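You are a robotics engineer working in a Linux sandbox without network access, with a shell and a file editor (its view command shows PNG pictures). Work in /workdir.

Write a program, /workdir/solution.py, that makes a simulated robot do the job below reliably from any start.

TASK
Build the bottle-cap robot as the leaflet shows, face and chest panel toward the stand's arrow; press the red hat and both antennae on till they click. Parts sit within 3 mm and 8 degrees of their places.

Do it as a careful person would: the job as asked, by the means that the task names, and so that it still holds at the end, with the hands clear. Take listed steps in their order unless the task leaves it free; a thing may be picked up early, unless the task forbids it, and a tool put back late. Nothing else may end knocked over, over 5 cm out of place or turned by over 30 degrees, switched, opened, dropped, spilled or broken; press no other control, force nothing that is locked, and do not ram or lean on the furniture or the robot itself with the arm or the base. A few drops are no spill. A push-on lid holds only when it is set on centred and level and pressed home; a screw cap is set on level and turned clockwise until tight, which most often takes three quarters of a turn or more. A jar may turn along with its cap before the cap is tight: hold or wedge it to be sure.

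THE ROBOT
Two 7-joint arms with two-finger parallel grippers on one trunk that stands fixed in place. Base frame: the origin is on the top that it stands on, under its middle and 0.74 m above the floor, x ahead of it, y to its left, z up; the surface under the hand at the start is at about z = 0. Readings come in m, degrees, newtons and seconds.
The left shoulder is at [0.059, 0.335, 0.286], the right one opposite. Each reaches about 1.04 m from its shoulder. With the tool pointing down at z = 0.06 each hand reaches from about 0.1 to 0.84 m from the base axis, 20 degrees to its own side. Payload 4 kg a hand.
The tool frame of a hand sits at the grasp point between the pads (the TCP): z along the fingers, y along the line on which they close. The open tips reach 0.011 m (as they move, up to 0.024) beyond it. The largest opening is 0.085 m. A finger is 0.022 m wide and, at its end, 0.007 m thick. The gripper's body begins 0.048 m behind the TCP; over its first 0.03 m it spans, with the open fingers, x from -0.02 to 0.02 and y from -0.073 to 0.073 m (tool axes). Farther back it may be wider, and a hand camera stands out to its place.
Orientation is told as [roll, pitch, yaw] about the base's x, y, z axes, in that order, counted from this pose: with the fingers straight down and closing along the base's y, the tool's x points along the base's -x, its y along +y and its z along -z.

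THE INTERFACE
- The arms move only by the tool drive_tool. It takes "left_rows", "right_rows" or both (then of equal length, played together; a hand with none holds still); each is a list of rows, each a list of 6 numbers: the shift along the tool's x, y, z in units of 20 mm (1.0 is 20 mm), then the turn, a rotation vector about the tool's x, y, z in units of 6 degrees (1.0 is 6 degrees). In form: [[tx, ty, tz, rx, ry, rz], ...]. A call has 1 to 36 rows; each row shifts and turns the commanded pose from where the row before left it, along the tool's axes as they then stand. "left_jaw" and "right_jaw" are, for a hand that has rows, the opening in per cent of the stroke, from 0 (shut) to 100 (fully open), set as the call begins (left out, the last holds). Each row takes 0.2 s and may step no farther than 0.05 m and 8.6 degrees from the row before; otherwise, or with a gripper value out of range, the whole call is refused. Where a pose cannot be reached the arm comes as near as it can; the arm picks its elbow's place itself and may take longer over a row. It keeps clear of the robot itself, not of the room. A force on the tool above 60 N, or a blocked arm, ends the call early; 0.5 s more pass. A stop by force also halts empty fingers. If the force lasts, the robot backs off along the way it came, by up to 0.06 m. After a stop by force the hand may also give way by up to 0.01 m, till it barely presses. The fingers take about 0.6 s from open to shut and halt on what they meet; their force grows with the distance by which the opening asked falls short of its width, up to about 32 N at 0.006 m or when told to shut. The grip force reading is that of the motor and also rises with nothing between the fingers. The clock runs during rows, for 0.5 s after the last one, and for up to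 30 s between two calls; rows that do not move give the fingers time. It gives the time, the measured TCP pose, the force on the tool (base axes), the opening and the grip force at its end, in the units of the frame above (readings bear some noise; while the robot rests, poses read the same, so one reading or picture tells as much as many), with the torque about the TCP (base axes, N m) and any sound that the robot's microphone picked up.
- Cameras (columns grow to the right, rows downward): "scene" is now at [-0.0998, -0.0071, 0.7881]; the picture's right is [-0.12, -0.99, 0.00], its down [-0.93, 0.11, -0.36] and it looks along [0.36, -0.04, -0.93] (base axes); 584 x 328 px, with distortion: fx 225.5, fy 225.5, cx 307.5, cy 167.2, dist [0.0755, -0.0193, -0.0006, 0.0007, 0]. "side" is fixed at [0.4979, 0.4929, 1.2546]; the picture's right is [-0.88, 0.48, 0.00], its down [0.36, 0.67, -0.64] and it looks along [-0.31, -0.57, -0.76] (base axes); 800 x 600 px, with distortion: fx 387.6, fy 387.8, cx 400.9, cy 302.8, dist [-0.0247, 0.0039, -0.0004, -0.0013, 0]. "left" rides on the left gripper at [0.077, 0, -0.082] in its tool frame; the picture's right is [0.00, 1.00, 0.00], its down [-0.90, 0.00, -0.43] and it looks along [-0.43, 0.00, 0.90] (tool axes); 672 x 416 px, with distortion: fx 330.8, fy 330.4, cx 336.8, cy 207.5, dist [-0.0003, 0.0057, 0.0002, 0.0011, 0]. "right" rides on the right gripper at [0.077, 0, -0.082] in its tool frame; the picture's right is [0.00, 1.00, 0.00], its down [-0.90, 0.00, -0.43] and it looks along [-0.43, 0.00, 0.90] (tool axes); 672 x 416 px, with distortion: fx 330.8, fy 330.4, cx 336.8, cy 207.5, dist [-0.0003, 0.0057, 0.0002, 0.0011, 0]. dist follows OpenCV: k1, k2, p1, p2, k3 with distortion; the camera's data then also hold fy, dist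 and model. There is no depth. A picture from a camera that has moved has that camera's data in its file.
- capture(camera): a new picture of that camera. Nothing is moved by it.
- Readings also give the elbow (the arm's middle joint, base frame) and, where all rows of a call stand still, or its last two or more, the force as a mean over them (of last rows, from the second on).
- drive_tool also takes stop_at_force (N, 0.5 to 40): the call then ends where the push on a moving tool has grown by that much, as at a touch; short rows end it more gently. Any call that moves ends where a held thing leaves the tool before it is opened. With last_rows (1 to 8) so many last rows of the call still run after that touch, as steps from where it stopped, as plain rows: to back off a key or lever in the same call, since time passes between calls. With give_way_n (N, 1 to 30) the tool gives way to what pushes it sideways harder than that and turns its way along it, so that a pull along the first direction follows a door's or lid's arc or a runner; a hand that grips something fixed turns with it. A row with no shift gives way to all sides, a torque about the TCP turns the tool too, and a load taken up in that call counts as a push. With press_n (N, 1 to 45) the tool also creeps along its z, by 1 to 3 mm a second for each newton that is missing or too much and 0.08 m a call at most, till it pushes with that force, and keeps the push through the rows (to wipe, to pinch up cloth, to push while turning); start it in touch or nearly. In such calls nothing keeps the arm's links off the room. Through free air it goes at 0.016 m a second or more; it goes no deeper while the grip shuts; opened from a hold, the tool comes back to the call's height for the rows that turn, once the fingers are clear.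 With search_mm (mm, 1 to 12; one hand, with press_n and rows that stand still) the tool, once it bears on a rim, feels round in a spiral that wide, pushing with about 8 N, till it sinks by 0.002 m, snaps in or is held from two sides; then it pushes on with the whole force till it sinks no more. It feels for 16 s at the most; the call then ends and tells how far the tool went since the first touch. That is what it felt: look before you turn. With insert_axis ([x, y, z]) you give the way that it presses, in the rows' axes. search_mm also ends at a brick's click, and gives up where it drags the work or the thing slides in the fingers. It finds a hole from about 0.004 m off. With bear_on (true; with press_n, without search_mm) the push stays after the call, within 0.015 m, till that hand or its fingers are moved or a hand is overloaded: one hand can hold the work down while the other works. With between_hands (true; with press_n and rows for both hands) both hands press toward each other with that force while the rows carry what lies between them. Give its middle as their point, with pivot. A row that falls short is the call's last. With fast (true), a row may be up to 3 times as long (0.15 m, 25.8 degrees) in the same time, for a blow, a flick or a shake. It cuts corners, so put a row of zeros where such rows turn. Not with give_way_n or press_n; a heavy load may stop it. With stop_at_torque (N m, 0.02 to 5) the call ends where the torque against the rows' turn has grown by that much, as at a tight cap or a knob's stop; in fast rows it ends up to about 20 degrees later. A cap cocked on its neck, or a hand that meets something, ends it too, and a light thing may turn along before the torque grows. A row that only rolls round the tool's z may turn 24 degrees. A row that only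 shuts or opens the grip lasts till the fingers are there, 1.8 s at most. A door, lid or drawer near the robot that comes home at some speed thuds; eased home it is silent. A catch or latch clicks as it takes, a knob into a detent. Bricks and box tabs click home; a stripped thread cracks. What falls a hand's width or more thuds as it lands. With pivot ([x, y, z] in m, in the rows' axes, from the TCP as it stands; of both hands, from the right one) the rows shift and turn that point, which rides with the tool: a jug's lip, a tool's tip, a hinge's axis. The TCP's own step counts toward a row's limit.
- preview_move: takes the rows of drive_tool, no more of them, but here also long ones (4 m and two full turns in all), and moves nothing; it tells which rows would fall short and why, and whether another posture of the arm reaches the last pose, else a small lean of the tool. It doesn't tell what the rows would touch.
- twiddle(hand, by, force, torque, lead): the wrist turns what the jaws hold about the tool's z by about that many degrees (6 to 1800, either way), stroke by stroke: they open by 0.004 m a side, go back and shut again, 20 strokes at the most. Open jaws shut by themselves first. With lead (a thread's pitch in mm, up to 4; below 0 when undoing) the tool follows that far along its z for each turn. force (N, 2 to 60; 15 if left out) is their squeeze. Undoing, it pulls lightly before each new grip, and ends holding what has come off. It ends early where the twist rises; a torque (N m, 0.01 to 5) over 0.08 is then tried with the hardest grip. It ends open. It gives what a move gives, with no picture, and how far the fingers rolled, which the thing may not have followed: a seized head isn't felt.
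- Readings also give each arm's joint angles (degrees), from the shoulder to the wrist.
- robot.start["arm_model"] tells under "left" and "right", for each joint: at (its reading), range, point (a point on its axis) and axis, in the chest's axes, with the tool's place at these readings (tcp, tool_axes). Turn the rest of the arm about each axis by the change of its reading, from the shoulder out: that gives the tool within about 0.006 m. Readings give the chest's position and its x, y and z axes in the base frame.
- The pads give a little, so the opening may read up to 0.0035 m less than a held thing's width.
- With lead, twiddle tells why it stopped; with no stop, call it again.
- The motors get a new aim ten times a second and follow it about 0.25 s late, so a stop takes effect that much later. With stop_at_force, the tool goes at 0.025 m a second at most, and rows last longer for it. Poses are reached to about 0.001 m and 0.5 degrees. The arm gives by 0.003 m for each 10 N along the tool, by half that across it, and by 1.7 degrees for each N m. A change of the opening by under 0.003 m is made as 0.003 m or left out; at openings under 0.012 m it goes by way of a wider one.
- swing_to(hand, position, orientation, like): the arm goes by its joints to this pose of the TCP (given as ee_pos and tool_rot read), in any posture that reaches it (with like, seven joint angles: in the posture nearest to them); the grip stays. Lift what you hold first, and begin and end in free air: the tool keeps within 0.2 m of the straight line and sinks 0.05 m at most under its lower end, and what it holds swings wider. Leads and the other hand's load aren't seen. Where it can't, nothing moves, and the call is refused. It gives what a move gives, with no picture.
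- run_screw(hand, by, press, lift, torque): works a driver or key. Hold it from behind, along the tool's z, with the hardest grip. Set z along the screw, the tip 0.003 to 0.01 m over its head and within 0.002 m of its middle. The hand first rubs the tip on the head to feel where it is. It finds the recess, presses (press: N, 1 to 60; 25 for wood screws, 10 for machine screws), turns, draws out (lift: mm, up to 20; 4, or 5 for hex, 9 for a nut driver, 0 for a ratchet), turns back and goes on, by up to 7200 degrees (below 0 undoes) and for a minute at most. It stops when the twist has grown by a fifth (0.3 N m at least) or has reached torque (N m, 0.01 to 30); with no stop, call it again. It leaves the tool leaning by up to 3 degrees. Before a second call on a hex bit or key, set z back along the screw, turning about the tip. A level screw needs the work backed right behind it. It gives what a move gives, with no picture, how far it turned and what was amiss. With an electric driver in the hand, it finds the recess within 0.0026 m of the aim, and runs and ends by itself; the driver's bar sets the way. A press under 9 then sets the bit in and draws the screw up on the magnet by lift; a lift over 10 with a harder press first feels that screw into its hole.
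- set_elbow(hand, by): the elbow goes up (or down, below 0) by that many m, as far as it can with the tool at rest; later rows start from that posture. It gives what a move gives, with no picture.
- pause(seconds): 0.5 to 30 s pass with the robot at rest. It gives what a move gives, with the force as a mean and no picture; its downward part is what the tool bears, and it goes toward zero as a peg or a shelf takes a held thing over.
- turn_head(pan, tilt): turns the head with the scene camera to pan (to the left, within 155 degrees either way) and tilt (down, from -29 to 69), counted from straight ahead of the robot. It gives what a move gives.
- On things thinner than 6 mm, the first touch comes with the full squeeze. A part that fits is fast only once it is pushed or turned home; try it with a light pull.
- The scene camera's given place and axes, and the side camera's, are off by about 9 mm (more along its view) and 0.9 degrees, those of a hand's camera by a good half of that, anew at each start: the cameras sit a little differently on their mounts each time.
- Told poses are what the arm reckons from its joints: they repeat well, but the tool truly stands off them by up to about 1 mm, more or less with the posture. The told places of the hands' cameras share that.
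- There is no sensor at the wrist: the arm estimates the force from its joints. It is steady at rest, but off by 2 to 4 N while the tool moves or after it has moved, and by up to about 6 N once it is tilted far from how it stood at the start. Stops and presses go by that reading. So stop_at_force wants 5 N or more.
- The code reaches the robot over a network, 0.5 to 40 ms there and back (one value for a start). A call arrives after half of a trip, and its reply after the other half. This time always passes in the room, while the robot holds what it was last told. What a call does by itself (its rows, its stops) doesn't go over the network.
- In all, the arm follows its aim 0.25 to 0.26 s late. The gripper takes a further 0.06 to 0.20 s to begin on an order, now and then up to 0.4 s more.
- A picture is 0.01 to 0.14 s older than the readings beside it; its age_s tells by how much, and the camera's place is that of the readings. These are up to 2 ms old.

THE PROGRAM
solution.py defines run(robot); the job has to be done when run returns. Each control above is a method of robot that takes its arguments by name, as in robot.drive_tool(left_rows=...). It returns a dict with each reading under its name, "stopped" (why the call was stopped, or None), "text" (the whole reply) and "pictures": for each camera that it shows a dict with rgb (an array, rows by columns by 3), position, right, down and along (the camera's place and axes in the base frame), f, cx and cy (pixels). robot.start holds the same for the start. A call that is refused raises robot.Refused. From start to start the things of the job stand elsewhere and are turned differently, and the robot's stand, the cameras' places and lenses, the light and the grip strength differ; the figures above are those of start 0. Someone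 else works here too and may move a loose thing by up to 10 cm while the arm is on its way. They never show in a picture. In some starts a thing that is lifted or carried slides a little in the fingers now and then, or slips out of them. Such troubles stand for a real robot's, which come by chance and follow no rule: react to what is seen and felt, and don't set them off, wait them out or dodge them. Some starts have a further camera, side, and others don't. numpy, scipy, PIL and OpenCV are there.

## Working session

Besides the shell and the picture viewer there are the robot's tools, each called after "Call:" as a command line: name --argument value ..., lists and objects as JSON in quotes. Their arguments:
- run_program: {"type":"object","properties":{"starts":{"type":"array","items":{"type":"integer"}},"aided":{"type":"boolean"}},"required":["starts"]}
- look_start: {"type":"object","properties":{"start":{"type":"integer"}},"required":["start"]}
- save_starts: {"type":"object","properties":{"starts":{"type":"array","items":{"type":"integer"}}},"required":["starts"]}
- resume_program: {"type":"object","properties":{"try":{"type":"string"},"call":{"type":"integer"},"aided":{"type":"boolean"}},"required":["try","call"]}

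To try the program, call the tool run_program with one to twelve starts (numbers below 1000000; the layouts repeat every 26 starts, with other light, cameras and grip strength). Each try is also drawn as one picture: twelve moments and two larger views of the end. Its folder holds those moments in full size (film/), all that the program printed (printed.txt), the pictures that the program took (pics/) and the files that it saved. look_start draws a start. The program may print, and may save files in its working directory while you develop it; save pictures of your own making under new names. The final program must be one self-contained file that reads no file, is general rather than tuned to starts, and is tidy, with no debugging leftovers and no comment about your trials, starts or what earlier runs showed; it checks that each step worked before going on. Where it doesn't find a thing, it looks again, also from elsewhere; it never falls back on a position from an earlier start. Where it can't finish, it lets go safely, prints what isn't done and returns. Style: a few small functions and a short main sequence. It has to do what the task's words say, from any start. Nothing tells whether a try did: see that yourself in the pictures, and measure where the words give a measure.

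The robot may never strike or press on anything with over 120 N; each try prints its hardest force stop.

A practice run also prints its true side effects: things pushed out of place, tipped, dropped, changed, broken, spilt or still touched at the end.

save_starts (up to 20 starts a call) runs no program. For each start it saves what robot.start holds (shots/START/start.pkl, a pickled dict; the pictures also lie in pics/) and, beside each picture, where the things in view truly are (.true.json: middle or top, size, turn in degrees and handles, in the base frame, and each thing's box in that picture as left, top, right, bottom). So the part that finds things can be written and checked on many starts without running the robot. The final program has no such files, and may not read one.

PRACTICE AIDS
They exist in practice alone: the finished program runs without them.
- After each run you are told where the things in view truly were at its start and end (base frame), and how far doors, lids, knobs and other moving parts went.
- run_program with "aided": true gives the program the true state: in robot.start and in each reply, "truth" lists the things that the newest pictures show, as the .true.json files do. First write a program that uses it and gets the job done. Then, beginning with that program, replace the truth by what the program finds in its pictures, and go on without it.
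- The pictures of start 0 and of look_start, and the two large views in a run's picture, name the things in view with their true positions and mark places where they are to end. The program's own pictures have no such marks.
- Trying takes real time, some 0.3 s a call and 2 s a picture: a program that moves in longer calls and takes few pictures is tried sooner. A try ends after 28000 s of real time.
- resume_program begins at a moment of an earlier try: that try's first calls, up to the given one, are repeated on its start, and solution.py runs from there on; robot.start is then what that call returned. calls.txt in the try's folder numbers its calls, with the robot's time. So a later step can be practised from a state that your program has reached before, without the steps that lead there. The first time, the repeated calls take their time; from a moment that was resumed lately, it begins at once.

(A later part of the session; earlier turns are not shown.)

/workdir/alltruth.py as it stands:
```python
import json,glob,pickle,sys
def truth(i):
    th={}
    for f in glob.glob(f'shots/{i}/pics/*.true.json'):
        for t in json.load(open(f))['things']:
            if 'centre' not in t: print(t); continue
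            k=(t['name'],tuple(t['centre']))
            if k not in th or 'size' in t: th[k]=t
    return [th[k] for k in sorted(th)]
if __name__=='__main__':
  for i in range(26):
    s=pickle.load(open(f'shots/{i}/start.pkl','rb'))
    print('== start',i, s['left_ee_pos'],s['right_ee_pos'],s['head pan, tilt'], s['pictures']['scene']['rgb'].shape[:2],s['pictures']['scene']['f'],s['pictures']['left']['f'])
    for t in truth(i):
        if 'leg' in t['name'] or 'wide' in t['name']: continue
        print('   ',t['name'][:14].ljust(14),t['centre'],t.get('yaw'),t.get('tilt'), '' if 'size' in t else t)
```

Call:
run_program --starts '[46,47,48,49,50,51,52,53,54,55]'

```text
start 46: the program ran to its end; ended at 1037 s after 647 calls; force stops 0; side effects: none; picture: runs/024_start46/film.png
truly, at the start (base frame, m): robot stand middle [0.346, -0.185, 0.051], turned 129.0 degrees; wide bottle cap middle [0.314, -0.018, 0.011], turned -88.0 degrees; blue leg piece middle [0.216, -0.027, 0.016], turned -88.0 degrees; orange leg piece middle [0.207, 0.182, 0.016], turned -88.0 degrees; robot arm middle [0.229, -0.35, 0.035], turned -90.0 degrees; wide bottle cap middle [0.311, 0.061, 0.011], turned -88.0 degrees; blue leg piece middle [0.21, 0.112, 0.016], turned -88.0 degrees; orange leg piece middle [0.213, 0.042, 0.016], turned -88.0 degrees; robot body middle [0.332, -0.403, 0.067], turned -90.0 degrees; bottle cap middle [0.307, 0.151, 0.01], turned -88.0 degrees; robot head middle [0.332, -0.55, 0.024], turned -90.0 degrees; toothpaste cap middle [0.278, -0.465, 0.013], turned -94.0 degrees; teal painting t-shirt middle [0.513, -0.079, 0.037], its own corners (two of the hem, then the upper outer ends) [[0.433, -0.078, 0.002], [0.507, -0.068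, 0.001], [0.562, -0.173, 0.001], [0.459, 0.004, 0.001]], the middle of its top edge [0.597, -0.093, 0.005], 19% lying open; robot leaflet middle [0.537, -0.404, 0.133], turned -89.0 degrees; beige parts tray middle [0.284, -0.465, 0.014], turned -90.0 degrees; grey parts tray middle [0.262, 0.079, 0.007], turned -88.0 degrees
truly, at the end (base frame, m): robot stand middle [0.347, -0.187, 0.051], turned 129.0 degrees; wide bottle cap middle [0.333, -0.17, 0.025], turned -156.0 degrees; orange leg piece middle [0.333, -0.17, 0.068], turned 159.0 degrees; wide bottle cap middle [0.361, -0.204, 0.025], turned 53.0 degrees; blue leg piece middle [0.333, -0.17, 0.044], turned -133.0 degrees; robot arm middle [0.314, -0.146, 0.126], turned 51.0 degrees; robot body middle [0.347, -0.187, 0.143], turned 130.0 degrees; robot head middle [0.348, -0.187, 0.177], turned 130.0 degrees; antenna middle [0.334, -0.17, 0.21], turned 120.0 degrees; antenna middle [0.362, -0.204, 0.209], turned -39.0 degrees; toothpaste cap middle [0.347, -0.187, 0.206], turned -139.0 degrees; teal painting t-shirt middle [0.513, -0.079, 0.037], its own corners (two of the hem, then the upper outer ends) [[0.433, -0.078, 0.002], [0.507, -0.068, 0.001], [0.562, -0.173, 0.001], [0.459, 0.004, 0.001]], the middle of its top edge [0.597, -0.093, 0.005], 19% lying open; grey parts tray middle [0.262, 0.079, 0.007], turned -88.0 degrees; robot leaflet middle [0.537, -0.404, 0.133], turned -89.0 degrees; beige parts tray middle [0.284, -0.465, 0.014], turned -90.0 degrees
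solution.py:977: UserWarning: Gimbal lock detected. Setting third angle to zero since it is not possible to uniquely determine all angles.
  self.go(arm, tool)
Not finished: the left arm has no free way. Parts not set on: antenna.
The hands are not clear: the left arm has no free way.

start 47: the program ran to its end; ended at 1193 s after 766 calls; force stops 0; side effects: none; picture: runs/024_start47/film.png
truly, at the start (base frame, m): robot stand middle [0.345, -0.184, 0.051], turned -76.0 degrees; wide bottle cap middle [0.309, -0.004, 0.011], turned -98.0 degrees; blue leg piece middle [0.211, 0.006, 0.016], turned -98.0 degrees; orange leg piece middle [0.241, 0.213, 0.016], turned -98.0 degrees; robot arm middle [0.229, -0.35, 0.035], turned -90.0 degrees; wide bottle cap middle [0.32, 0.076, 0.011], turned -98.0 degrees; blue leg piece middle [0.231, 0.144, 0.016], turned -98.0 degrees; orange leg piece middle [0.221, 0.075, 0.016], turned -98.0 degrees; robot body middle [0.332, -0.403, 0.067], turned -90.0 degrees; bottle cap middle [0.333, 0.165, 0.01], turned -98.0 degrees; robot head middle [0.332, -0.55, 0.024], turned -90.0 degrees; antenna middle [0.265, -0.563, 0.01], turned -9.0 degrees; antenna middle [0.272, -0.601, 0.01], turned -95.0 degrees; teal painting t-shirt middle [0.513, -0.079, 0.037], its own corners (two of the hem, then the upper outer ends) [[0.433, -0.078, 0.002], [0.507, -0.068, 0.001], [0.562, -0.173, 0.001], [0.459, 0.004, 0.001]], the middle of its top edge [0.597, -0.093, 0.005], 19% lying open; grey parts tray middle [0.276, 0.102, 0.007], turned -98.0 degrees; robot leaflet middle [0.549, -0.415, 0.133], turned -95.0 degrees
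truly, at the end (base frame, m): robot stand middle [0.345, -0.186, 0.051], turned -76.0 degrees; wide bottle cap middle [0.352, -0.208, 0.025], turned 142.0 degrees; blue leg piece middle [0.341, -0.165, 0.044], turned 25.0 degrees; robot arm middle [0.333, -0.135, 0.126], turned -110.0 degrees; wide bottle cap middle [0.34, -0.165, 0.025], turned -96.0 degrees; blue leg piece middle [0.351, -0.208, 0.044], turned -157.0 degrees; orange leg piece middle [0.34, -0.166, 0.068], turned -44.0 degrees; robot arm middle [0.359, -0.236, 0.126], turned -152.0 degrees; robot body middle [0.346, -0.186, 0.143], turned -76.0 degrees; robot head middle [0.345, -0.185, 0.177], turned -75.0 degrees; antenna middle [0.34, -0.164, 0.209], turned 151.0 degrees; antenna middle [0.351, -0.207, 0.209], turned -97.0 degrees; toothpaste cap middle [0.346, -0.186, 0.206], turned -173.0 degrees

start 48: the program ran to its end; ended at 1031 s after 671 calls; force stops 0; side effects: none; picture: runs/024_start48/film.png
truly, at the start (base frame, m): robot stand middle [0.263, -0.214, 0.051], turned 35.0 degrees; wide bottle cap middle [0.316, -0.001, 0.011], turned -93.0 degrees; blue leg piece middle [0.218, -0.001, 0.016], turned -93.0 degrees; orange leg piece middle [0.229, 0.209, 0.016], turned -93.0 degrees; robot arm middle [0.229, -0.35, 0.035], turned -90.0 degrees; wide bottle cap middle [0.32, 0.079, 0.011], turned -93.0 degrees; blue leg piece middle [0.225, 0.139, 0.016], turned -93.0 degrees; orange leg piece middle [0.222, 0.069, 0.016], turned -93.0 degrees; robot arm middle [0.264, -0.518, 0.014], turned 140.0 degrees; robot body middle [0.332, -0.403, 0.067], turned -90.0 degrees; bottle cap middle [0.325, 0.168, 0.01], turned -93.0 degrees; robot head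 middle [0.332, -0.55, 0.024], turned -90.0 degrees; teal painting t-shirt middle [0.513, -0.08, 0.037], its own corners (two of the hem, then the upper outer ends) [[0.433, -0.079, 0.002], [0.507, -0.068, 0.001], [0.562, -0.173, 0.001], [0.459, 0.003, 0.001]], the middle of its top edge [0.597, -0.093, 0.005], 19% lying open; robot leaflet middle [0.528, -0.445, 0.133], turned -87.0 degrees; beige parts tray middle [0.284, -0.465, 0.014], turned -90.0 degrees; grey parts tray middle [0.273, 0.101, 0.007], turned -93.0 degrees
truly, at the end (base frame, m): robot stand middle [0.262, -0.214, 0.051], turned 35.0 degrees; wide bottle cap middle [0.28, -0.202, 0.025], turned -16.0 degrees; robot arm middle [0.22, -0.246, 0.126], turned -44.0 degrees; wide bottle cap middle [0.243, -0.227, 0.025], turned 127.0 degrees; robot arm middle [0.305, -0.183, 0.126], turned 18.0 degrees; robot body middle [0.262, -0.215, 0.143], turned 36.0 degrees; bottle cap middle [0.262, -0.215, 0.151], turned -154.0 degrees; robot head middle [0.262, -0.215, 0.177], turned 35.0 degrees; antenna middle [0.28, -0.203, 0.209], turned 80.0 degrees; antenna middle [0.244, -0.228, 0.209], turned -94.0 degrees; toothpaste cap middle [0.262, -0.215, 0.206], turned -50.0 degrees

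start 49: the program ran to its end; ended at 1059 s after 681 calls; force stops 0; side effects: none; picture: runs/024_start49/film.png
truly, at the start (base frame, m): robot stand middle [0.282, -0.188, 0.051], turned -91.0 degrees; wide bottle cap middle [0.271, -0.004, 0.011], turned -107.0 degrees; blue leg piece middle [0.176, 0.021, 0.016], turned -107.0 degrees; orange leg piece middle [0.239, 0.221, 0.016], turned -107.0 degrees; robot arm middle [0.229, -0.35, 0.035], turned -90.0 degrees; wide bottle cap middle [0.295, 0.073, 0.011], turned -107.0 degrees; blue leg piece middle [0.218, 0.154, 0.016], turned -107.0 degrees; orange leg piece middle [0.197, 0.088, 0.016], turned -107.0 degrees; robot body middle [0.332, -0.403, 0.067], turned -90.0 degrees; bottle cap middle [0.322, 0.159, 0.01], turned -107.0 degrees; robot head middle [0.332, -0.55, 0.024], turned -90.0 degrees; toothpaste cap middle [0.272, -0.437, 0.013], turned -100.0 degrees; teal painting t-shirt middle [0.513, -0.079, 0.037], its own corners (two of the hem, then the upper outer ends) [[0.433, -0.078, 0.002], [0.507, -0.068, 0.001], [0.562, -0.173, 0.001], [0.459, 0.004, 0.001]], the middle of its top edge [0.597, -0.093, 0.005], 19% lying open; robot leaflet middle [0.548, -0.473, 0.133], turned -86.0 degrees; grey parts tray middle [0.255, 0.106, 0.007], turned -107.0 degrees; beige parts tray middle [0.284, -0.465, 0.014], turned -90.0 degrees
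truly, at the end (base frame, m): robot stand middle [0.283, -0.188, 0.051], turned -92.0 degrees; wide bottle cap middle [0.283, -0.21, 0.025], turned 38.0 degrees; blue leg piece middle [0.284, -0.166, 0.044], turned 104.0 degrees; robot arm middle [0.284, -0.136, 0.126], turned -41.0 degrees; wide bottle cap middle [0.284, -0.166, 0.025], turned 35.0 degrees; blue leg piece middle [0.283, -0.21, 0.044], turned 2.0 degrees; robot arm middle [0.282, -0.242, 0.126], turned 180.0 degrees; robot body middle [0.283, -0.189, 0.143], turned -91.0 degrees; robot head middle [0.283, -0.189, 0.177], turned -91.0 degrees; antenna middle [0.282, -0.21, 0.209], turned -80.0 degrees; antenna middle [0.283, -0.167, 0.209], turned 77.0 degrees; toothpaste cap middle [0.283, -0.189, 0.206], turned -32.0 degrees

start 50: the program ran to its end; ended at 1163 s after 738 calls; force stops 0; side effects: none; picture: runs/024_start50/film.png
truly, at the start (base frame, m): robot stand middle [0.305, 0.038, 0.051], turned -157.0 degrees; wide bottle cap middle [0.303, 0.183, 0.011], turned -100.0 degrees; blue leg piece middle [0.206, 0.196, 0.016], turned -100.0 degrees; orange leg piece middle [0.244, 0.402, 0.016], turned -100.0 degrees; robot arm middle [0.229, -0.15, 0.035], turned -90.0 degrees; wide bottle cap middle [0.318, 0.262, 0.011], turned -100.0 degrees; blue leg piece middle [0.231, 0.333, 0.016], turned -100.0 degrees; orange leg piece middle [0.219, 0.265, 0.016], turned -100.0 degrees; robot arm middle [0.164, -0.332, 0.02], turned 112.0 degrees; robot body middle [0.332, -0.203, 0.067], turned -90.0 degrees; bottle cap middle [0.334, 0.35, 0.01], turned -100.0 degrees; robot head middle [0.332, -0.35, 0.024], turned -90.0 degrees; antenna middle [0.198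, -0.278, 0.01], turned 170.0 degrees; antenna middle [0.104, -0.253, 0.006], turned 147.0 degrees; toothpaste cap middle [0.261, -0.231, 0.013], turned 31.0 degrees; robot leaflet middle [0.542, -0.257, 0.133], turned -81.0 degrees
truly, at the end (base frame, m): robot stand middle [0.305, 0.038, 0.051], turned -157.0 degrees; robot arm middle [0.355, 0.058, 0.126], turned -27.0 degrees; wide bottle cap middle [0.286, 0.03, 0.025], turned -137.0 degrees; robot arm middle [0.256, 0.019, 0.126], turned 172.0 degrees; robot body middle [0.305, 0.038, 0.143], turned -158.0 degrees; robot head middle [0.306, 0.038, 0.177], turned -157.0 degrees; antenna middle [0.286, 0.029, 0.209], turned -173.0 degrees; antenna middle [0.326, 0.046, 0.209], turned 36.0 degrees; toothpaste cap middle [0.305, 0.038, 0.206], turned 27.0 degrees

start 51: the program ran to its end; ended at 1118 s after 770 calls; force stops 0; side effects: none; picture: runs/024_start51/film.png
truly, at the start (base frame, m): robot stand middle [0.31, -0.187, 0.051], turned -51.0 degrees; wide bottle cap middle [0.32, -0.011, 0.011], turned -88.0 degrees; blue leg piece middle [0.223, -0.02, 0.016], turned -88.0 degrees; orange leg piece middle [0.214, 0.19, 0.016], turned -88.0 degrees; robot arm middle [0.229, -0.35, 0.035], turned -90.0 degrees; wide bottle cap middle [0.317, 0.069, 0.011], turned -88.0 degrees; blue leg piece middle [0.217, 0.12, 0.016], turned -88.0 degrees; orange leg piece middle [0.22, 0.05, 0.016], turned -88.0 degrees; robot arm middle [0.181, -0.458, 0.02], turned 96.0 degrees; robot body middle [0.332, -0.403, 0.067], turned -90.0 degrees; bottle cap middle [0.314, 0.159, 0.01], turned -88.0 degrees; robot head middle [0.332, -0.55, 0.024], turned -90.0 degrees; antenna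 middle [0.27, -0.499, 0.01], turned -162.0 degrees; toothpaste cap middle [0.27, -0.463, 0.013], turned 157.0 degrees; robot leaflet middle [0.559, -0.484, 0.133], turned -94.0 degrees; teal painting t-shirt middle [0.513, -0.08, 0.037], its own corners (two of the hem, then the upper outer ends) [[0.433, -0.079, 0.002], [0.507, -0.068, 0.001], [0.562, -0.173, 0.001], [0.459, 0.003, 0.001]], the middle of its top edge [0.597, -0.093, 0.005], 19% lying open
truly, at the end (base frame, m): robot stand middle [0.309, -0.186, 0.051], turned -52.0 degrees; wide bottle cap middle [0.323, -0.202, 0.025], turned -171.0 degrees; blue leg piece middle [0.296, -0.168, 0.044], turned -171.0 degrees; robot arm middle [0.277, -0.145, 0.126], turned -91.0 degrees; wide bottle cap middle [0.296, -0.169, 0.025], turned -150.0 degrees; robot arm middle [0.343, -0.226, 0.126], turned -144.0 degrees; robot body middle [0.31, -0.186, 0.143], turned -51.0 degrees; robot head middle [0.309, -0.185, 0.177], turned -54.0 degrees; antenna middle [0.322, -0.203, 0.209], turned -93.0 degrees; antenna middle [0.296, -0.168, 0.209], turned 97.0 degrees; toothpaste cap middle [0.31, -0.186, 0.206], turned -91.0 degrees

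start 52: the program ran to its end; ended at 1189 s after 753 calls; force stops 0; side effects: none; picture: runs/024_start52/film.png
truly, at the start (base frame, m): robot stand middle [0.308, 0.037, 0.051], turned 0.0 degrees; wide bottle cap middle [0.322, 0.164, 0.011], turned -92.0 degrees; blue leg piece middle [0.224, 0.162, 0.016], turned -92.0 degrees; orange leg piece middle [0.231, 0.372, 0.016], turned -92.0 degrees; robot arm middle [0.228, -0.184, 0.035], turned -89.0 degrees; wide bottle cap middle [0.325, 0.244, 0.011], turned -92.0 degrees; blue leg piece middle [0.229, 0.302, 0.016], turned -92.0 degrees; orange leg piece middle [0.226, 0.232, 0.016], turned -92.0 degrees; robot arm middle [0.252, -0.336, 0.014], turned 70.0 degrees; robot body middle [0.331, -0.236, 0.067], turned -89.0 degrees; bottle cap middle [0.328, 0.334, 0.01], turned -92.0 degrees; robot head middle [0.333, -0.382, 0.024], turned -89.0 degrees; antenna middle [0.271, -0.396, 0.01], turned -20.0 degrees; antenna middle [0.066, -0.212, 0.006], turned -179.0 degrees; toothpaste cap middle [0.206, -0.387, 0.013], turned 78.0 degrees; teal painting t-shirt middle [0.513, 0.12, 0.037], its own corners (two of the hem, then the upper outer ends) [[0.433, 0.121, 0.002], [0.507, 0.132, 0.001], [0.562, 0.027, 0.001], [0.459, 0.203, 0.001]], the middle of its top edge [0.597, 0.107, 0.005], 19% lying open
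truly, at the end (base frame, m): robot stand middle [0.307, 0.036, 0.051], turned 0.0 degrees; blue leg piece middle [0.285, 0.036, 0.044], turned 15.0 degrees; robot arm middle [0.253, 0.037, 0.126], turned -177.0 degrees; wide bottle cap middle [0.284, 0.037, 0.025], turned 25.0 degrees; robot arm middle [0.358, 0.037, 0.126], turned -22.0 degrees; robot body middle [0.306, 0.037, 0.143], turned 1.0 degrees; robot head middle [0.305, 0.037, 0.177], turned 0.0 degrees; antenna middle [0.283, 0.037, 0.209], turned 137.0 degrees; antenna middle [0.327, 0.038, 0.209], turned 31.0 degrees; toothpaste cap middle [0.306, 0.037, 0.206], turned -160.0 degrees

start 53: the program ran to its end; ended at 1289 s after 817 calls; force stops 0; side effects: none; picture: runs/024_start53/film.png
truly, at the start (base frame, m): robot stand middle [0.336, -0.161, 0.051], turned -168.0 degrees; wide bottle cap middle [0.311, 0.013, 0.011], turned -112.0 degrees; blue leg piece middle [0.218, 0.045, 0.016], turned -112.0 degrees; orange leg piece middle [0.296, 0.24, 0.016], turned -112.0 degrees; robot arm middle [0.279, -0.3, 0.035], turned -90.0 degrees; wide bottle cap middle [0.341, 0.087, 0.011], turned -112.0 degrees; blue leg piece middle [0.27, 0.175, 0.016], turned -112.0 degrees; orange leg piece middle [0.244, 0.11, 0.016], turned -112.0 degrees; robot arm middle [0.288, -0.532, 0.014], turned -63.0 degrees; robot body middle [0.382, -0.353, 0.067], turned -90.0 degrees; bottle cap middle [0.374, 0.171, 0.01], turned -112.0 degrees; robot head middle [0.382, -0.5, 0.024], turned -90.0 degrees; antenna middle [0.322, -0.39, 0.01], turned 96.0 degrees; antenna middle [0.179, -0.397, 0.006], turned -85.0 degrees; robot leaflet middle [0.602, -0.403, 0.133], turned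 -84.0 degrees; grey parts tray middle [0.304, 0.124, 0.007], turned -112.0 degrees
truly, at the end (base frame, m): robot stand middle [0.246, -0.124, 0.051], turned -167.0 degrees; wide bottle cap middle [0.225, -0.129, 0.025], turned -144.0 degrees; orange leg piece middle [0.224, -0.129, 0.068], turned -163.0 degrees; robot arm middle [0.297, -0.113, 0.126], turned -12.0 degrees; wide bottle cap middle [0.268, -0.119, 0.025], turned -126.0 degrees; blue leg piece middle [0.225, -0.128, 0.044], turned 161.0 degrees; orange leg piece middle [0.268, -0.119, 0.068], turned -162.0 degrees; robot arm middle [0.195, -0.136, 0.126], turned 73.0 degrees; robot body middle [0.246, -0.124, 0.143], turned -167.0 degrees; bottle cap middle [0.246, -0.125, 0.151], turned -38.0 degrees; robot head middle [0.246, -0.124, 0.177], turned -167.0 degrees; antenna middle [0.267, -0.119, 0.209], turned -35.0 degrees; antenna middle [0.224, -0.129, 0.209], turned 125.0 degrees; toothpaste cap middle [0.246, -0.124, 0.206], turned 158.0 degrees

start 54: the program ran to its end; ended at 1082 s after 772 calls; force stops 0; side effects: none; picture: runs/024_start54/film.png
truly, at the start (base frame, m): robot stand middle [0.346, -0.179, 0.051], turned 165.0 degrees; wide bottle cap middle [0.357, 0.02, 0.011], turned -91.0 degrees; blue leg piece middle [0.259, 0.016, 0.016], turned -91.0 degrees; orange leg piece middle [0.262, 0.226, 0.016], turned -91.0 degrees; robot arm middle [0.279, -0.3, 0.035], turned -90.0 degrees; wide bottle cap middle [0.358, 0.1, 0.011], turned -91.0 degrees; blue leg piece middle [0.261, 0.156, 0.016], turned -91.0 degrees; orange leg piece middle [0.26, 0.086, 0.016], turned -91.0 degrees; robot arm middle [0.242, -0.381, 0.014], turned 13.0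 degrees; robot body middle [0.382, -0.353, 0.067], turned -90.0 degrees; bottle cap middle [0.36, 0.19, 0.01], turned -91.0 degrees; robot head middle [0.382, -0.5, 0.024], turned -90.0 degrees; antenna middle [0.321, -0.359, 0.01], turned -168.0 degrees; toothpaste cap middle [0.288, -0.543, 0.013], turned -43.0 degrees; teal painting t-shirt middle [0.563, -0.03, 0.037], its own corners (two of the hem, then the upper outer ends) [[0.483, -0.029, 0.002], [0.557, -0.018, 0.001], [0.612, -0.123, 0.001], [0.509, 0.053, 0.001]], the middle of its top edge [0.647, -0.043, 0.005], 19% lying open; beige parts tray middle [0.334, -0.415, 0.014], turned -90.0 degrees
truly, at the end (base frame, m): robot stand middle [0.349, -0.181, 0.051], turned 166.0 degrees; wide bottle cap middle [0.327, -0.176, 0.025], turned -106.0 degrees; robot arm middle [0.401, -0.196, 0.126], turned -17.0 degrees; wide bottle cap middle [0.37, -0.186, 0.025], turned -2.0 degrees; blue leg piece middle [0.327, -0.176, 0.044], turned -164.0 degrees; robot arm middle [0.298, -0.168, 0.126], turned 49.0 degrees; robot body middle [0.349, -0.182, 0.143], turned 165.0 degrees; bottle cap middle [0.35, -0.182, 0.151], turned 70.0 degrees; robot head middle [0.35, -0.181, 0.177], turned 164.0 degrees; antenna middle [0.329, -0.175, 0.209], turned 135.0 degrees; antenna middle [0.371, -0.188, 0.209], turned -59.0 degrees; toothpaste cap middle [0.349, -0.182, 0.206], turned -157.0 degrees

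start 55: the program ran to its end; ended at 1742 s after 833 calls; force stops 0; side effects: none; picture: runs/024_start55/film.png
truly, at the start (base frame, m): robot stand middle [0.269, -0.198, 0.051], turned 35.0 degrees; wide bottle cap middle [0.295, -0.028, 0.011], turned -93.0 degrees; blue leg piece middle [0.197, -0.028, 0.016], turned -93.0 degrees; orange leg piece middle [0.207, 0.181, 0.016], turned -93.0 degrees; robot arm middle [0.229, -0.35, 0.035], turned -90.0 degrees; wide bottle cap middle [0.299, 0.052, 0.011], turned -93.0 degrees; blue leg piece middle [0.204, 0.111, 0.016], turned -93.0 degrees; orange leg piece middle [0.201, 0.042, 0.016], turned -93.0 degrees; robot arm middle [0.088, -0.457, 0.01], turned -146.0 degrees; robot body middle [0.332, -0.403, 0.067], turned -90.0 degrees; bottle cap middle [0.303, 0.142, 0.01], turned -93.0 degrees; robot head middle [0.332, -0.55, 0.024], turned -90.0 degrees; antenna middle [0.262, -0.56, 0.01], turned 66.0 degrees; antenna middle [0.26, -0.437, 0.01], turned -62.0 degrees; toothpaste cap middle [0.261, -0.499, 0.013], turned 61.0 degrees; teal painting t-shirt middle [0.513, -0.079, 0.037], its own corners (two of the hem, then the upper outer ends) [[0.433, -0.078, 0.002], [0.507, -0.068, 0.001], [0.562, -0.173, 0.001], [0.459, 0.004, 0.001]], the middle of its top edge [0.597, -0.093, 0.005], 19% lying open
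truly, at the end (base frame, m): robot stand middle [0.269, -0.199, 0.051], turned 35.0 degrees; wide bottle cap middle [0.286, -0.187, 0.025], turned 155.0 degrees; orange leg piece middle [0.287, -0.186, 0.068], turned 70.0 degrees; robot arm middle [0.224, -0.228, 0.126], turned -89.0 degrees; wide bottle cap middle [0.25, -0.212, 0.025], turned -53.0 degrees; blue leg piece middle [0.287, -0.186, 0.044], turned 124.0 degrees; robot arm middle [0.313, -0.17, 0.126], turned 12.0 degrees; robot body middle [0.269, -0.199, 0.143], turned 34.0 degrees; bottle cap middle [0.269, -0.198, 0.151], turned -2.0 degrees; robot head middle [0.269, -0.198, 0.177], turned 33.0 degrees; antenna middle [-0.055, 0.183, 0.006], turned -167.0 degrees; antenna middle [0.251, -0.21, 0.209], turned 129.0 degrees; toothpaste cap middle [0.269, -0.199, 0.206], turned 81.0 degrees
Not finished: the left arm has no free way. Parts not set on: antenna.
```

```bash
cd /workdir; ls runs/024_start46 runs/024_start46/pics | head -30; ls runs/024_start46/pics | wc -l; tail -45 runs/024_start46/calls.txt | cut -c1-260
```

```text
runs/024_start46:
calls.txt
film
film.png
pics
printed.txt
solution.py

runs/024_start46/pics:
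000_left.json
000_left.png
000_right.json
000_right.png
000_scene.json
000_scene.png
011_left.json
011_left.png
014_left.json
014_left.png
018_left.json
018_left.png
027_right.json
027_right.png
030_right.json
030_right.png
034_right.json
034_right.png
037_right.json
037_right.png
041_right.json
284
603 966.4 s swing_to
604 969.8 s swing_to
605 971.0 s drive_tool
606 972.0 s pause
607 972.0 s capture
608 973.2 s drive_tool
609 974.3 s pause
610 974.3 s capture
611 975.5 s drive_tool
612 976.5 s pause
613 976.5 s capture
614 977.5 s drive_tool
615 979.1 s drive_tool
616 980.4 s drive_tool
617 981.4 s drive_tool
618 994.8 s drive_tool
619 1000.3 s swing_to
620 1003.0 s swing_to
621 1005.7 s swing_to
622 1008.4 s swing_to
623 1009.3 s drive_tool
624 1010.3 s pause
625 1010.3 s capture
626 1011.4 s drive_tool
627 1012.4 s pause
628 1012.4 s capture
629 1013.4 s drive_tool
630 1014.5 s pause
631 1014.5 s capture
632 1016.0 s drive_tool
633 1017.0 s drive_tool
634 1018.3 s drive_tool
635 1019.0 s drive_tool
636 1020.1 s drive_tool
637 1021.0 s drive_tool
638 1021.9 s drive_tool
639 1022.9 s drive_tool
640 1024.2 s drive_tool
641 1025.1 s drive_tool
642 1026.2 s pause
643 1026.2 s capture
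644 1029.8 s drive_tool
645 1036.0 s swing_to
646 1037.0 s pause
647 1037.1 s capture
```

View /workdir/runs/024_start46/film.png

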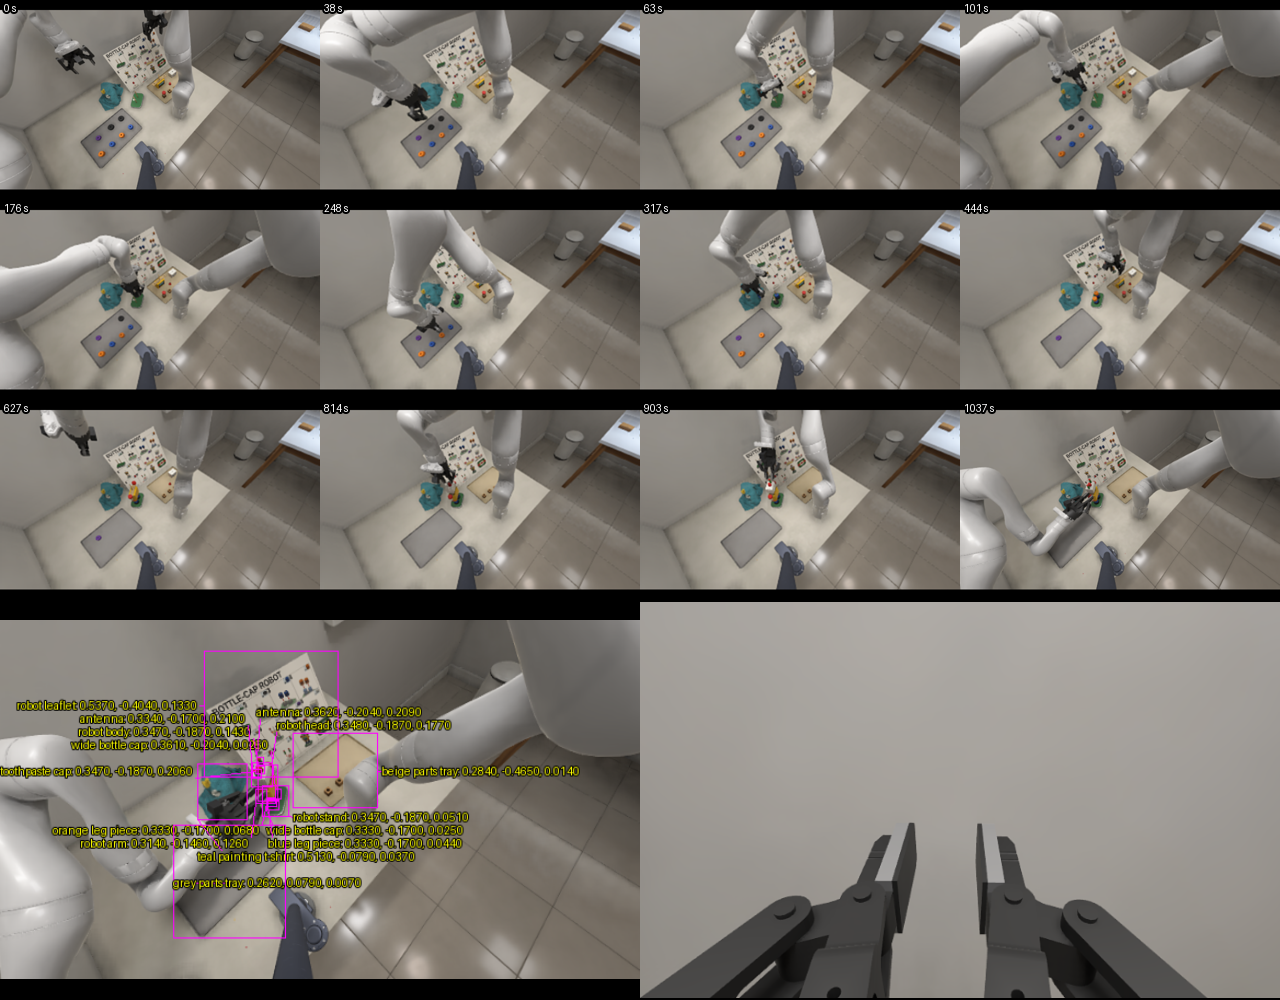

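View /workdir/runs/024_start55/film.png

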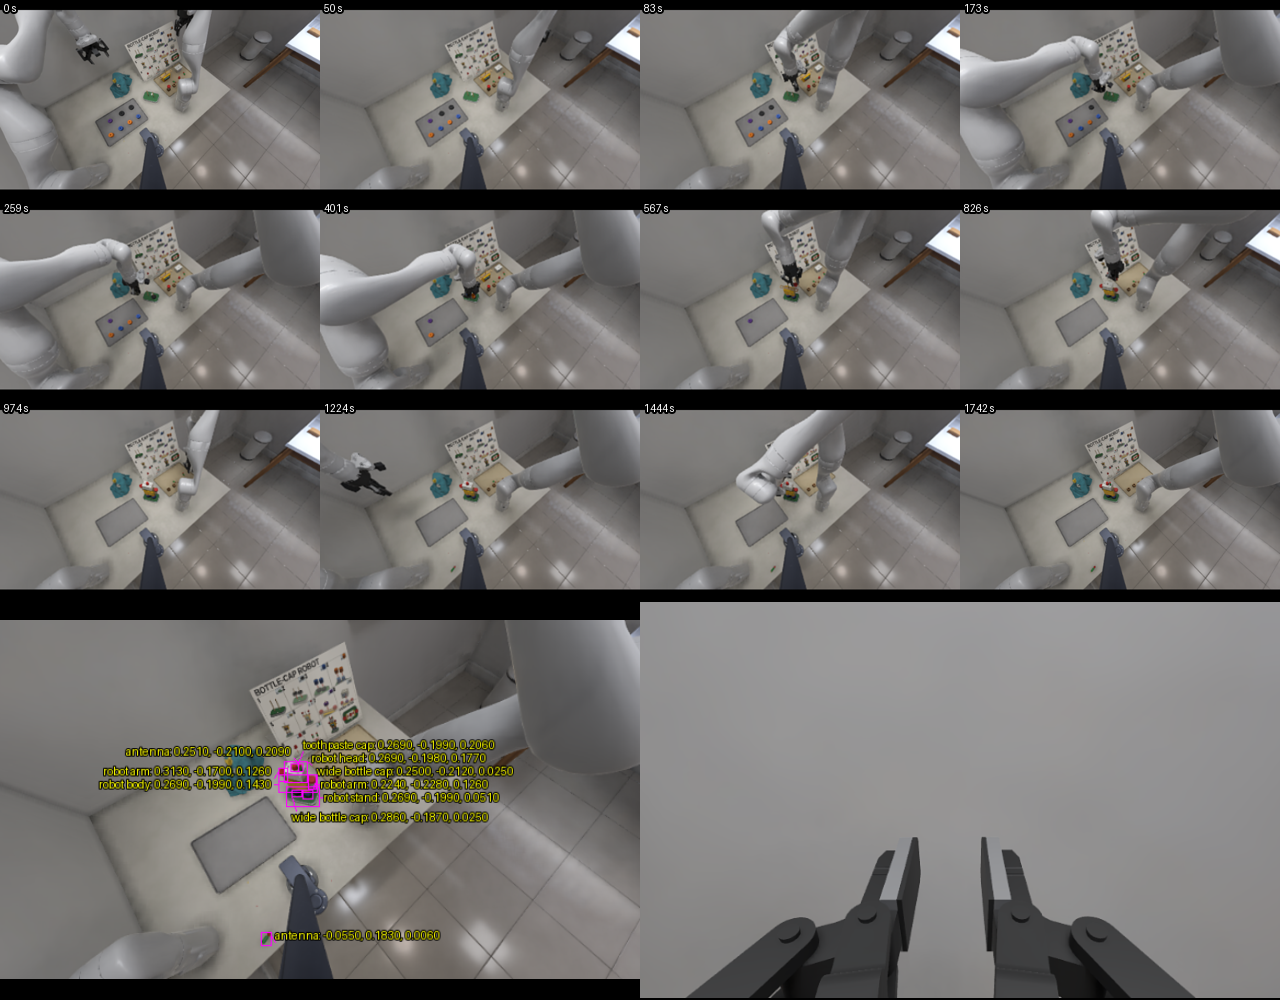

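```bash
cd /workdir && ls runs/024_start46/pics | tail -8; cat runs/024_start46/pics/647_left.json; echo; head -5 runs/024_start55/calls.txt; awk '{print $1,$2,$4}' runs/024_start55/calls.txt | sed -n '575,833p' | awk '{s=substr($3,1,2); printf "%s:%d%s ", $1,$2,s}'; echo; ls runs/024_start55/pics | grep png | tail -60 | tr '\n' ' '; cat sim.py
```

```text
681_left.json
681_left.png
684_left.json
684_left.png
696_left.json
696_left.png
700_left.json
700_left.png

1 1.0 s drive_tool
2 2.0 s drive_tool
3 6.2 s swing_to
4 10.3 s swing_to
5 14.6 s swing_to
575:853sw 576:854dr 577:856dr 578:857dr 579:858dr 580:859dr 581:860dr 582:861dr 583:862dr 584:863dr 585:865dr 586:866pa 587:866ca 588:868dr 589:869pa 590:869ca 591:871dr 592:875sw 593:879sw 594:880pa 595:880ca 596:882dr 597:883pa 598:883ca 599:885dr 600:886pa 601:886ca 602:887dr 603:889dr 604:890dr 605:892dr 606:893dr 607:925dr 608:930sw 609:931pa 610:931ca 611:932dr 612:933pa 613:933ca 614:934dr 615:936pa 616:936ca 617:967dr 618:968dr 619:973sw 620:974pa 621:974ca 622:976dr 623:977pa 624:977ca 625:979dr 626:980pa 627:980ca 628:981dr 629:983dr 630:984dr 631:985dr 632:988sw 633:989pa 634:989ca 635:993sw 636:994pa 637:994ca 638:998sw 639:999pa 640:999ca 641:1031dr 642:1038sw 643:1039pa 644:1039ca 645:1040dr 646:1041pa 647:1041ca 648:1042dr 649:1043pa 650:1043ca 651:1045dr 652:1046dr 653:1048dr 654:1049dr 655:1052dr 656:1054sw 657:1057sw 658:1060sw 659:1062dr 660:1064dr 661:1065dr 662:1066dr 663:1067dr 664:1069dr 665:1070dr 666:1082sw 667:1083pa 668:1083ca 669:1084dr 670:1085pa 671:1085ca 672:1086dr 673:1087pa 674:1087ca 675:1089dr 676:1090dr 677:1091dr 678:1092dr 679:1094dr 680:1098sw 681:1101sw 682:1103sw 683:1106sw 684:1108sw 685:1110dr 686:1111pa 687:1111ca 688:1115sw 689:1116pa 690:1116ca 691:1121sw 692:1122pa 693:1122ca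 694:1130sw 695:1131pa 696:1131ca 697:1135sw 698:1136pa 699:1136ca 700:1141sw 701:1142pa 702:1142ca 703:1150sw 704:1151pa 705:1152ca 706:1153dr 707:1157sw 708:1158dr 709:1159pa 710:1159ca 711:1161dr 712:1167sw 713:1168dr 714:1169pa 715:1169ca 716:1179sw 717:1180pa 718:1180ca 719:1184sw 720:1185pa 721:1185ca 722:1190sw 723:1191pa 724:1191ca 725:1224sw 726:1227sw 727:1229dr 728:1238sw 729:1239dr 730:1240pa 731:1240ca 732:1241dr 733:1242pa 734:1243ca 735:1244dr 736:1245pa 737:1245ca 738:1246dr 739:1247dr 740:1249dr 741:1251dr 742:1252dr 743:1284dr 744:1292sw 745:1293dr 746:1325dr 747:1330sw 748:1331dr 749:1332pa 750:1332ca 751:1333dr 752:1335pa 753:1335ca 754:1336dr 755:1337pa 756:1337ca 757:1338dr 758:1369dr 759:1380sw 760:1381pa 761:1381ca 762:1383dr 763:1384pa 764:1384ca 765:1385dr 766:1386pa 767:1386ca 768:1387dr 769:1389dr 770:1390dr 771:1392dr 772:1394dr 773:1397sw 774:1399sw 775:1402dr 776:1404dr 777:1406dr 778:1407dr 779:1409dr 780:1410dr 781:1417sw 782:1424sw 783:1425dr 784:1426pa 785:1426ca 786:1427dr 787:1428pa 788:1428ca 789:1430dr 790:1431pa 791:1431ca 792:1432dr 793:1433dr 794:1435dr 795:1436dr 796:1437dr 797:1441sw 798:1444sw 799:1445pa 800:1445ca 801:1447dr 802:1448pa 803:1448ca 804:1449dr 805:1450pa 806:1451ca 807:1452dr 808:1453dr 809:1454dr 810:1455dr 811:1456dr 812:1457dr 813:1458dr 814:1459dr 815:1460dr 816:1461pa 817:1462ca 818:1463dr 819:1464pa 820:1464ca 821:1473sw 822:1475sw 823:1477dr 824:1508dr 825:1536dr 826:1565dr 827:1590dr 828:1621dr 829:1649dr 830:1680dr 831:1710dr 832:1741dr 
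572_right.png 580_right.png 583_right.png 588_right.png 591_right.png 594_right.png 604_right.png 607_right.png 610_right.png 621_right.png 624_right.png 637_right.png 640_right.png 646_right.png 649_right.png 652_right.png 662_right.png 665_right.png 668_right.png 674_right.png 677_right.png 680_right.png 687_right.png 690_right.png 693_right.png 698_right.png 701_right.png 704_right.png 722_right.png 726_right.png 729_right.png 742_left.png 745_left.png 748_left.png 751_left.png 754_left.png 757_left.png 761_left.png 766_left.png 771_left.png 774_left.png 777_left.png 780_left.png 788_right.png 791_right.png 794_right.png 808_right.png 811_right.png 814_right.png 820_right.png 823_right.png 826_right.png 844_right.png 847_right.png 850_right.png 860_right.png 863_right.png 866_right.png 877_right.png 880_right.png """kinematic stand-in for the robot (no pictures) to test routes and plans"""
from dev import *
from alltruth import truth
class Kin:
    class Refused(Exception): pass
    def __init__(s,i):
        s.start=pickle.load(open('shots/%d/start.pkl'%i,'rb')); s.r=dict(s.start); s.arms={k:Arm(s,k) for k in ('left','right')}; s.t=0
        s.pose={k:a.tool for k,a in s.arms.items()}
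    def set(s,k,T,q=None):
        s.pose[k]=T; s.r=dict(s.r); s.r[k+'_ee_pos']=T[:3,3]/1000; s.r[k+'_tool_rot']=Rotation.from_matrix((T@DOWN)[:3,:3]).as_euler('xyz',degrees=True)
        s.r[k+'_joint angles']=s.arms[k].solve(T) if q is None else q; s.r['stopped']=None; return s.r
    def swing_to(s,hand,position,orientation,like):
        s.t+=1+abs(np.array(like)-s.r[hand+'_joint angles']).max()/20
        return s.set(hand,shift(*1000*np.array(position))@turn('xyz',orientation)@DOWN,np.array(like))
    def drive_tool(s,**k):
        h='left' if 'left_rows' in k else 'right'; T=s.pose[h]
        for r in k[h+'_rows']: T=T@twist(np.array(r)*[20,20,20,6,6,6]); s.t+=.2
        if h+'_jaw' in k: s.r[h+'_opening']=k[h+'_jaw']*.00085
        s.t+=.5; return s.set(h,T)
    def pause(s,seconds): s.t+=seconds; s.r['stopped']=None; return s.r
    def capture(s,camera): return s.start
def true_things(i):
    out=[]
    for t in truth(i):
        if t['name'] in TRUE:
            K=TRUE[t['name']]; R=turn('z',t['yaw'])@turn('x',t['tilt']) if t['tilt'] else turn('z',t['yaw'])
            out.append(Thing(K,shift(*1000*np.array(t['centre']))@R@shift(*-K.shape.middle)))
    return outcat: runs/024_start46/pics/647_left.json: No such file or directory
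```

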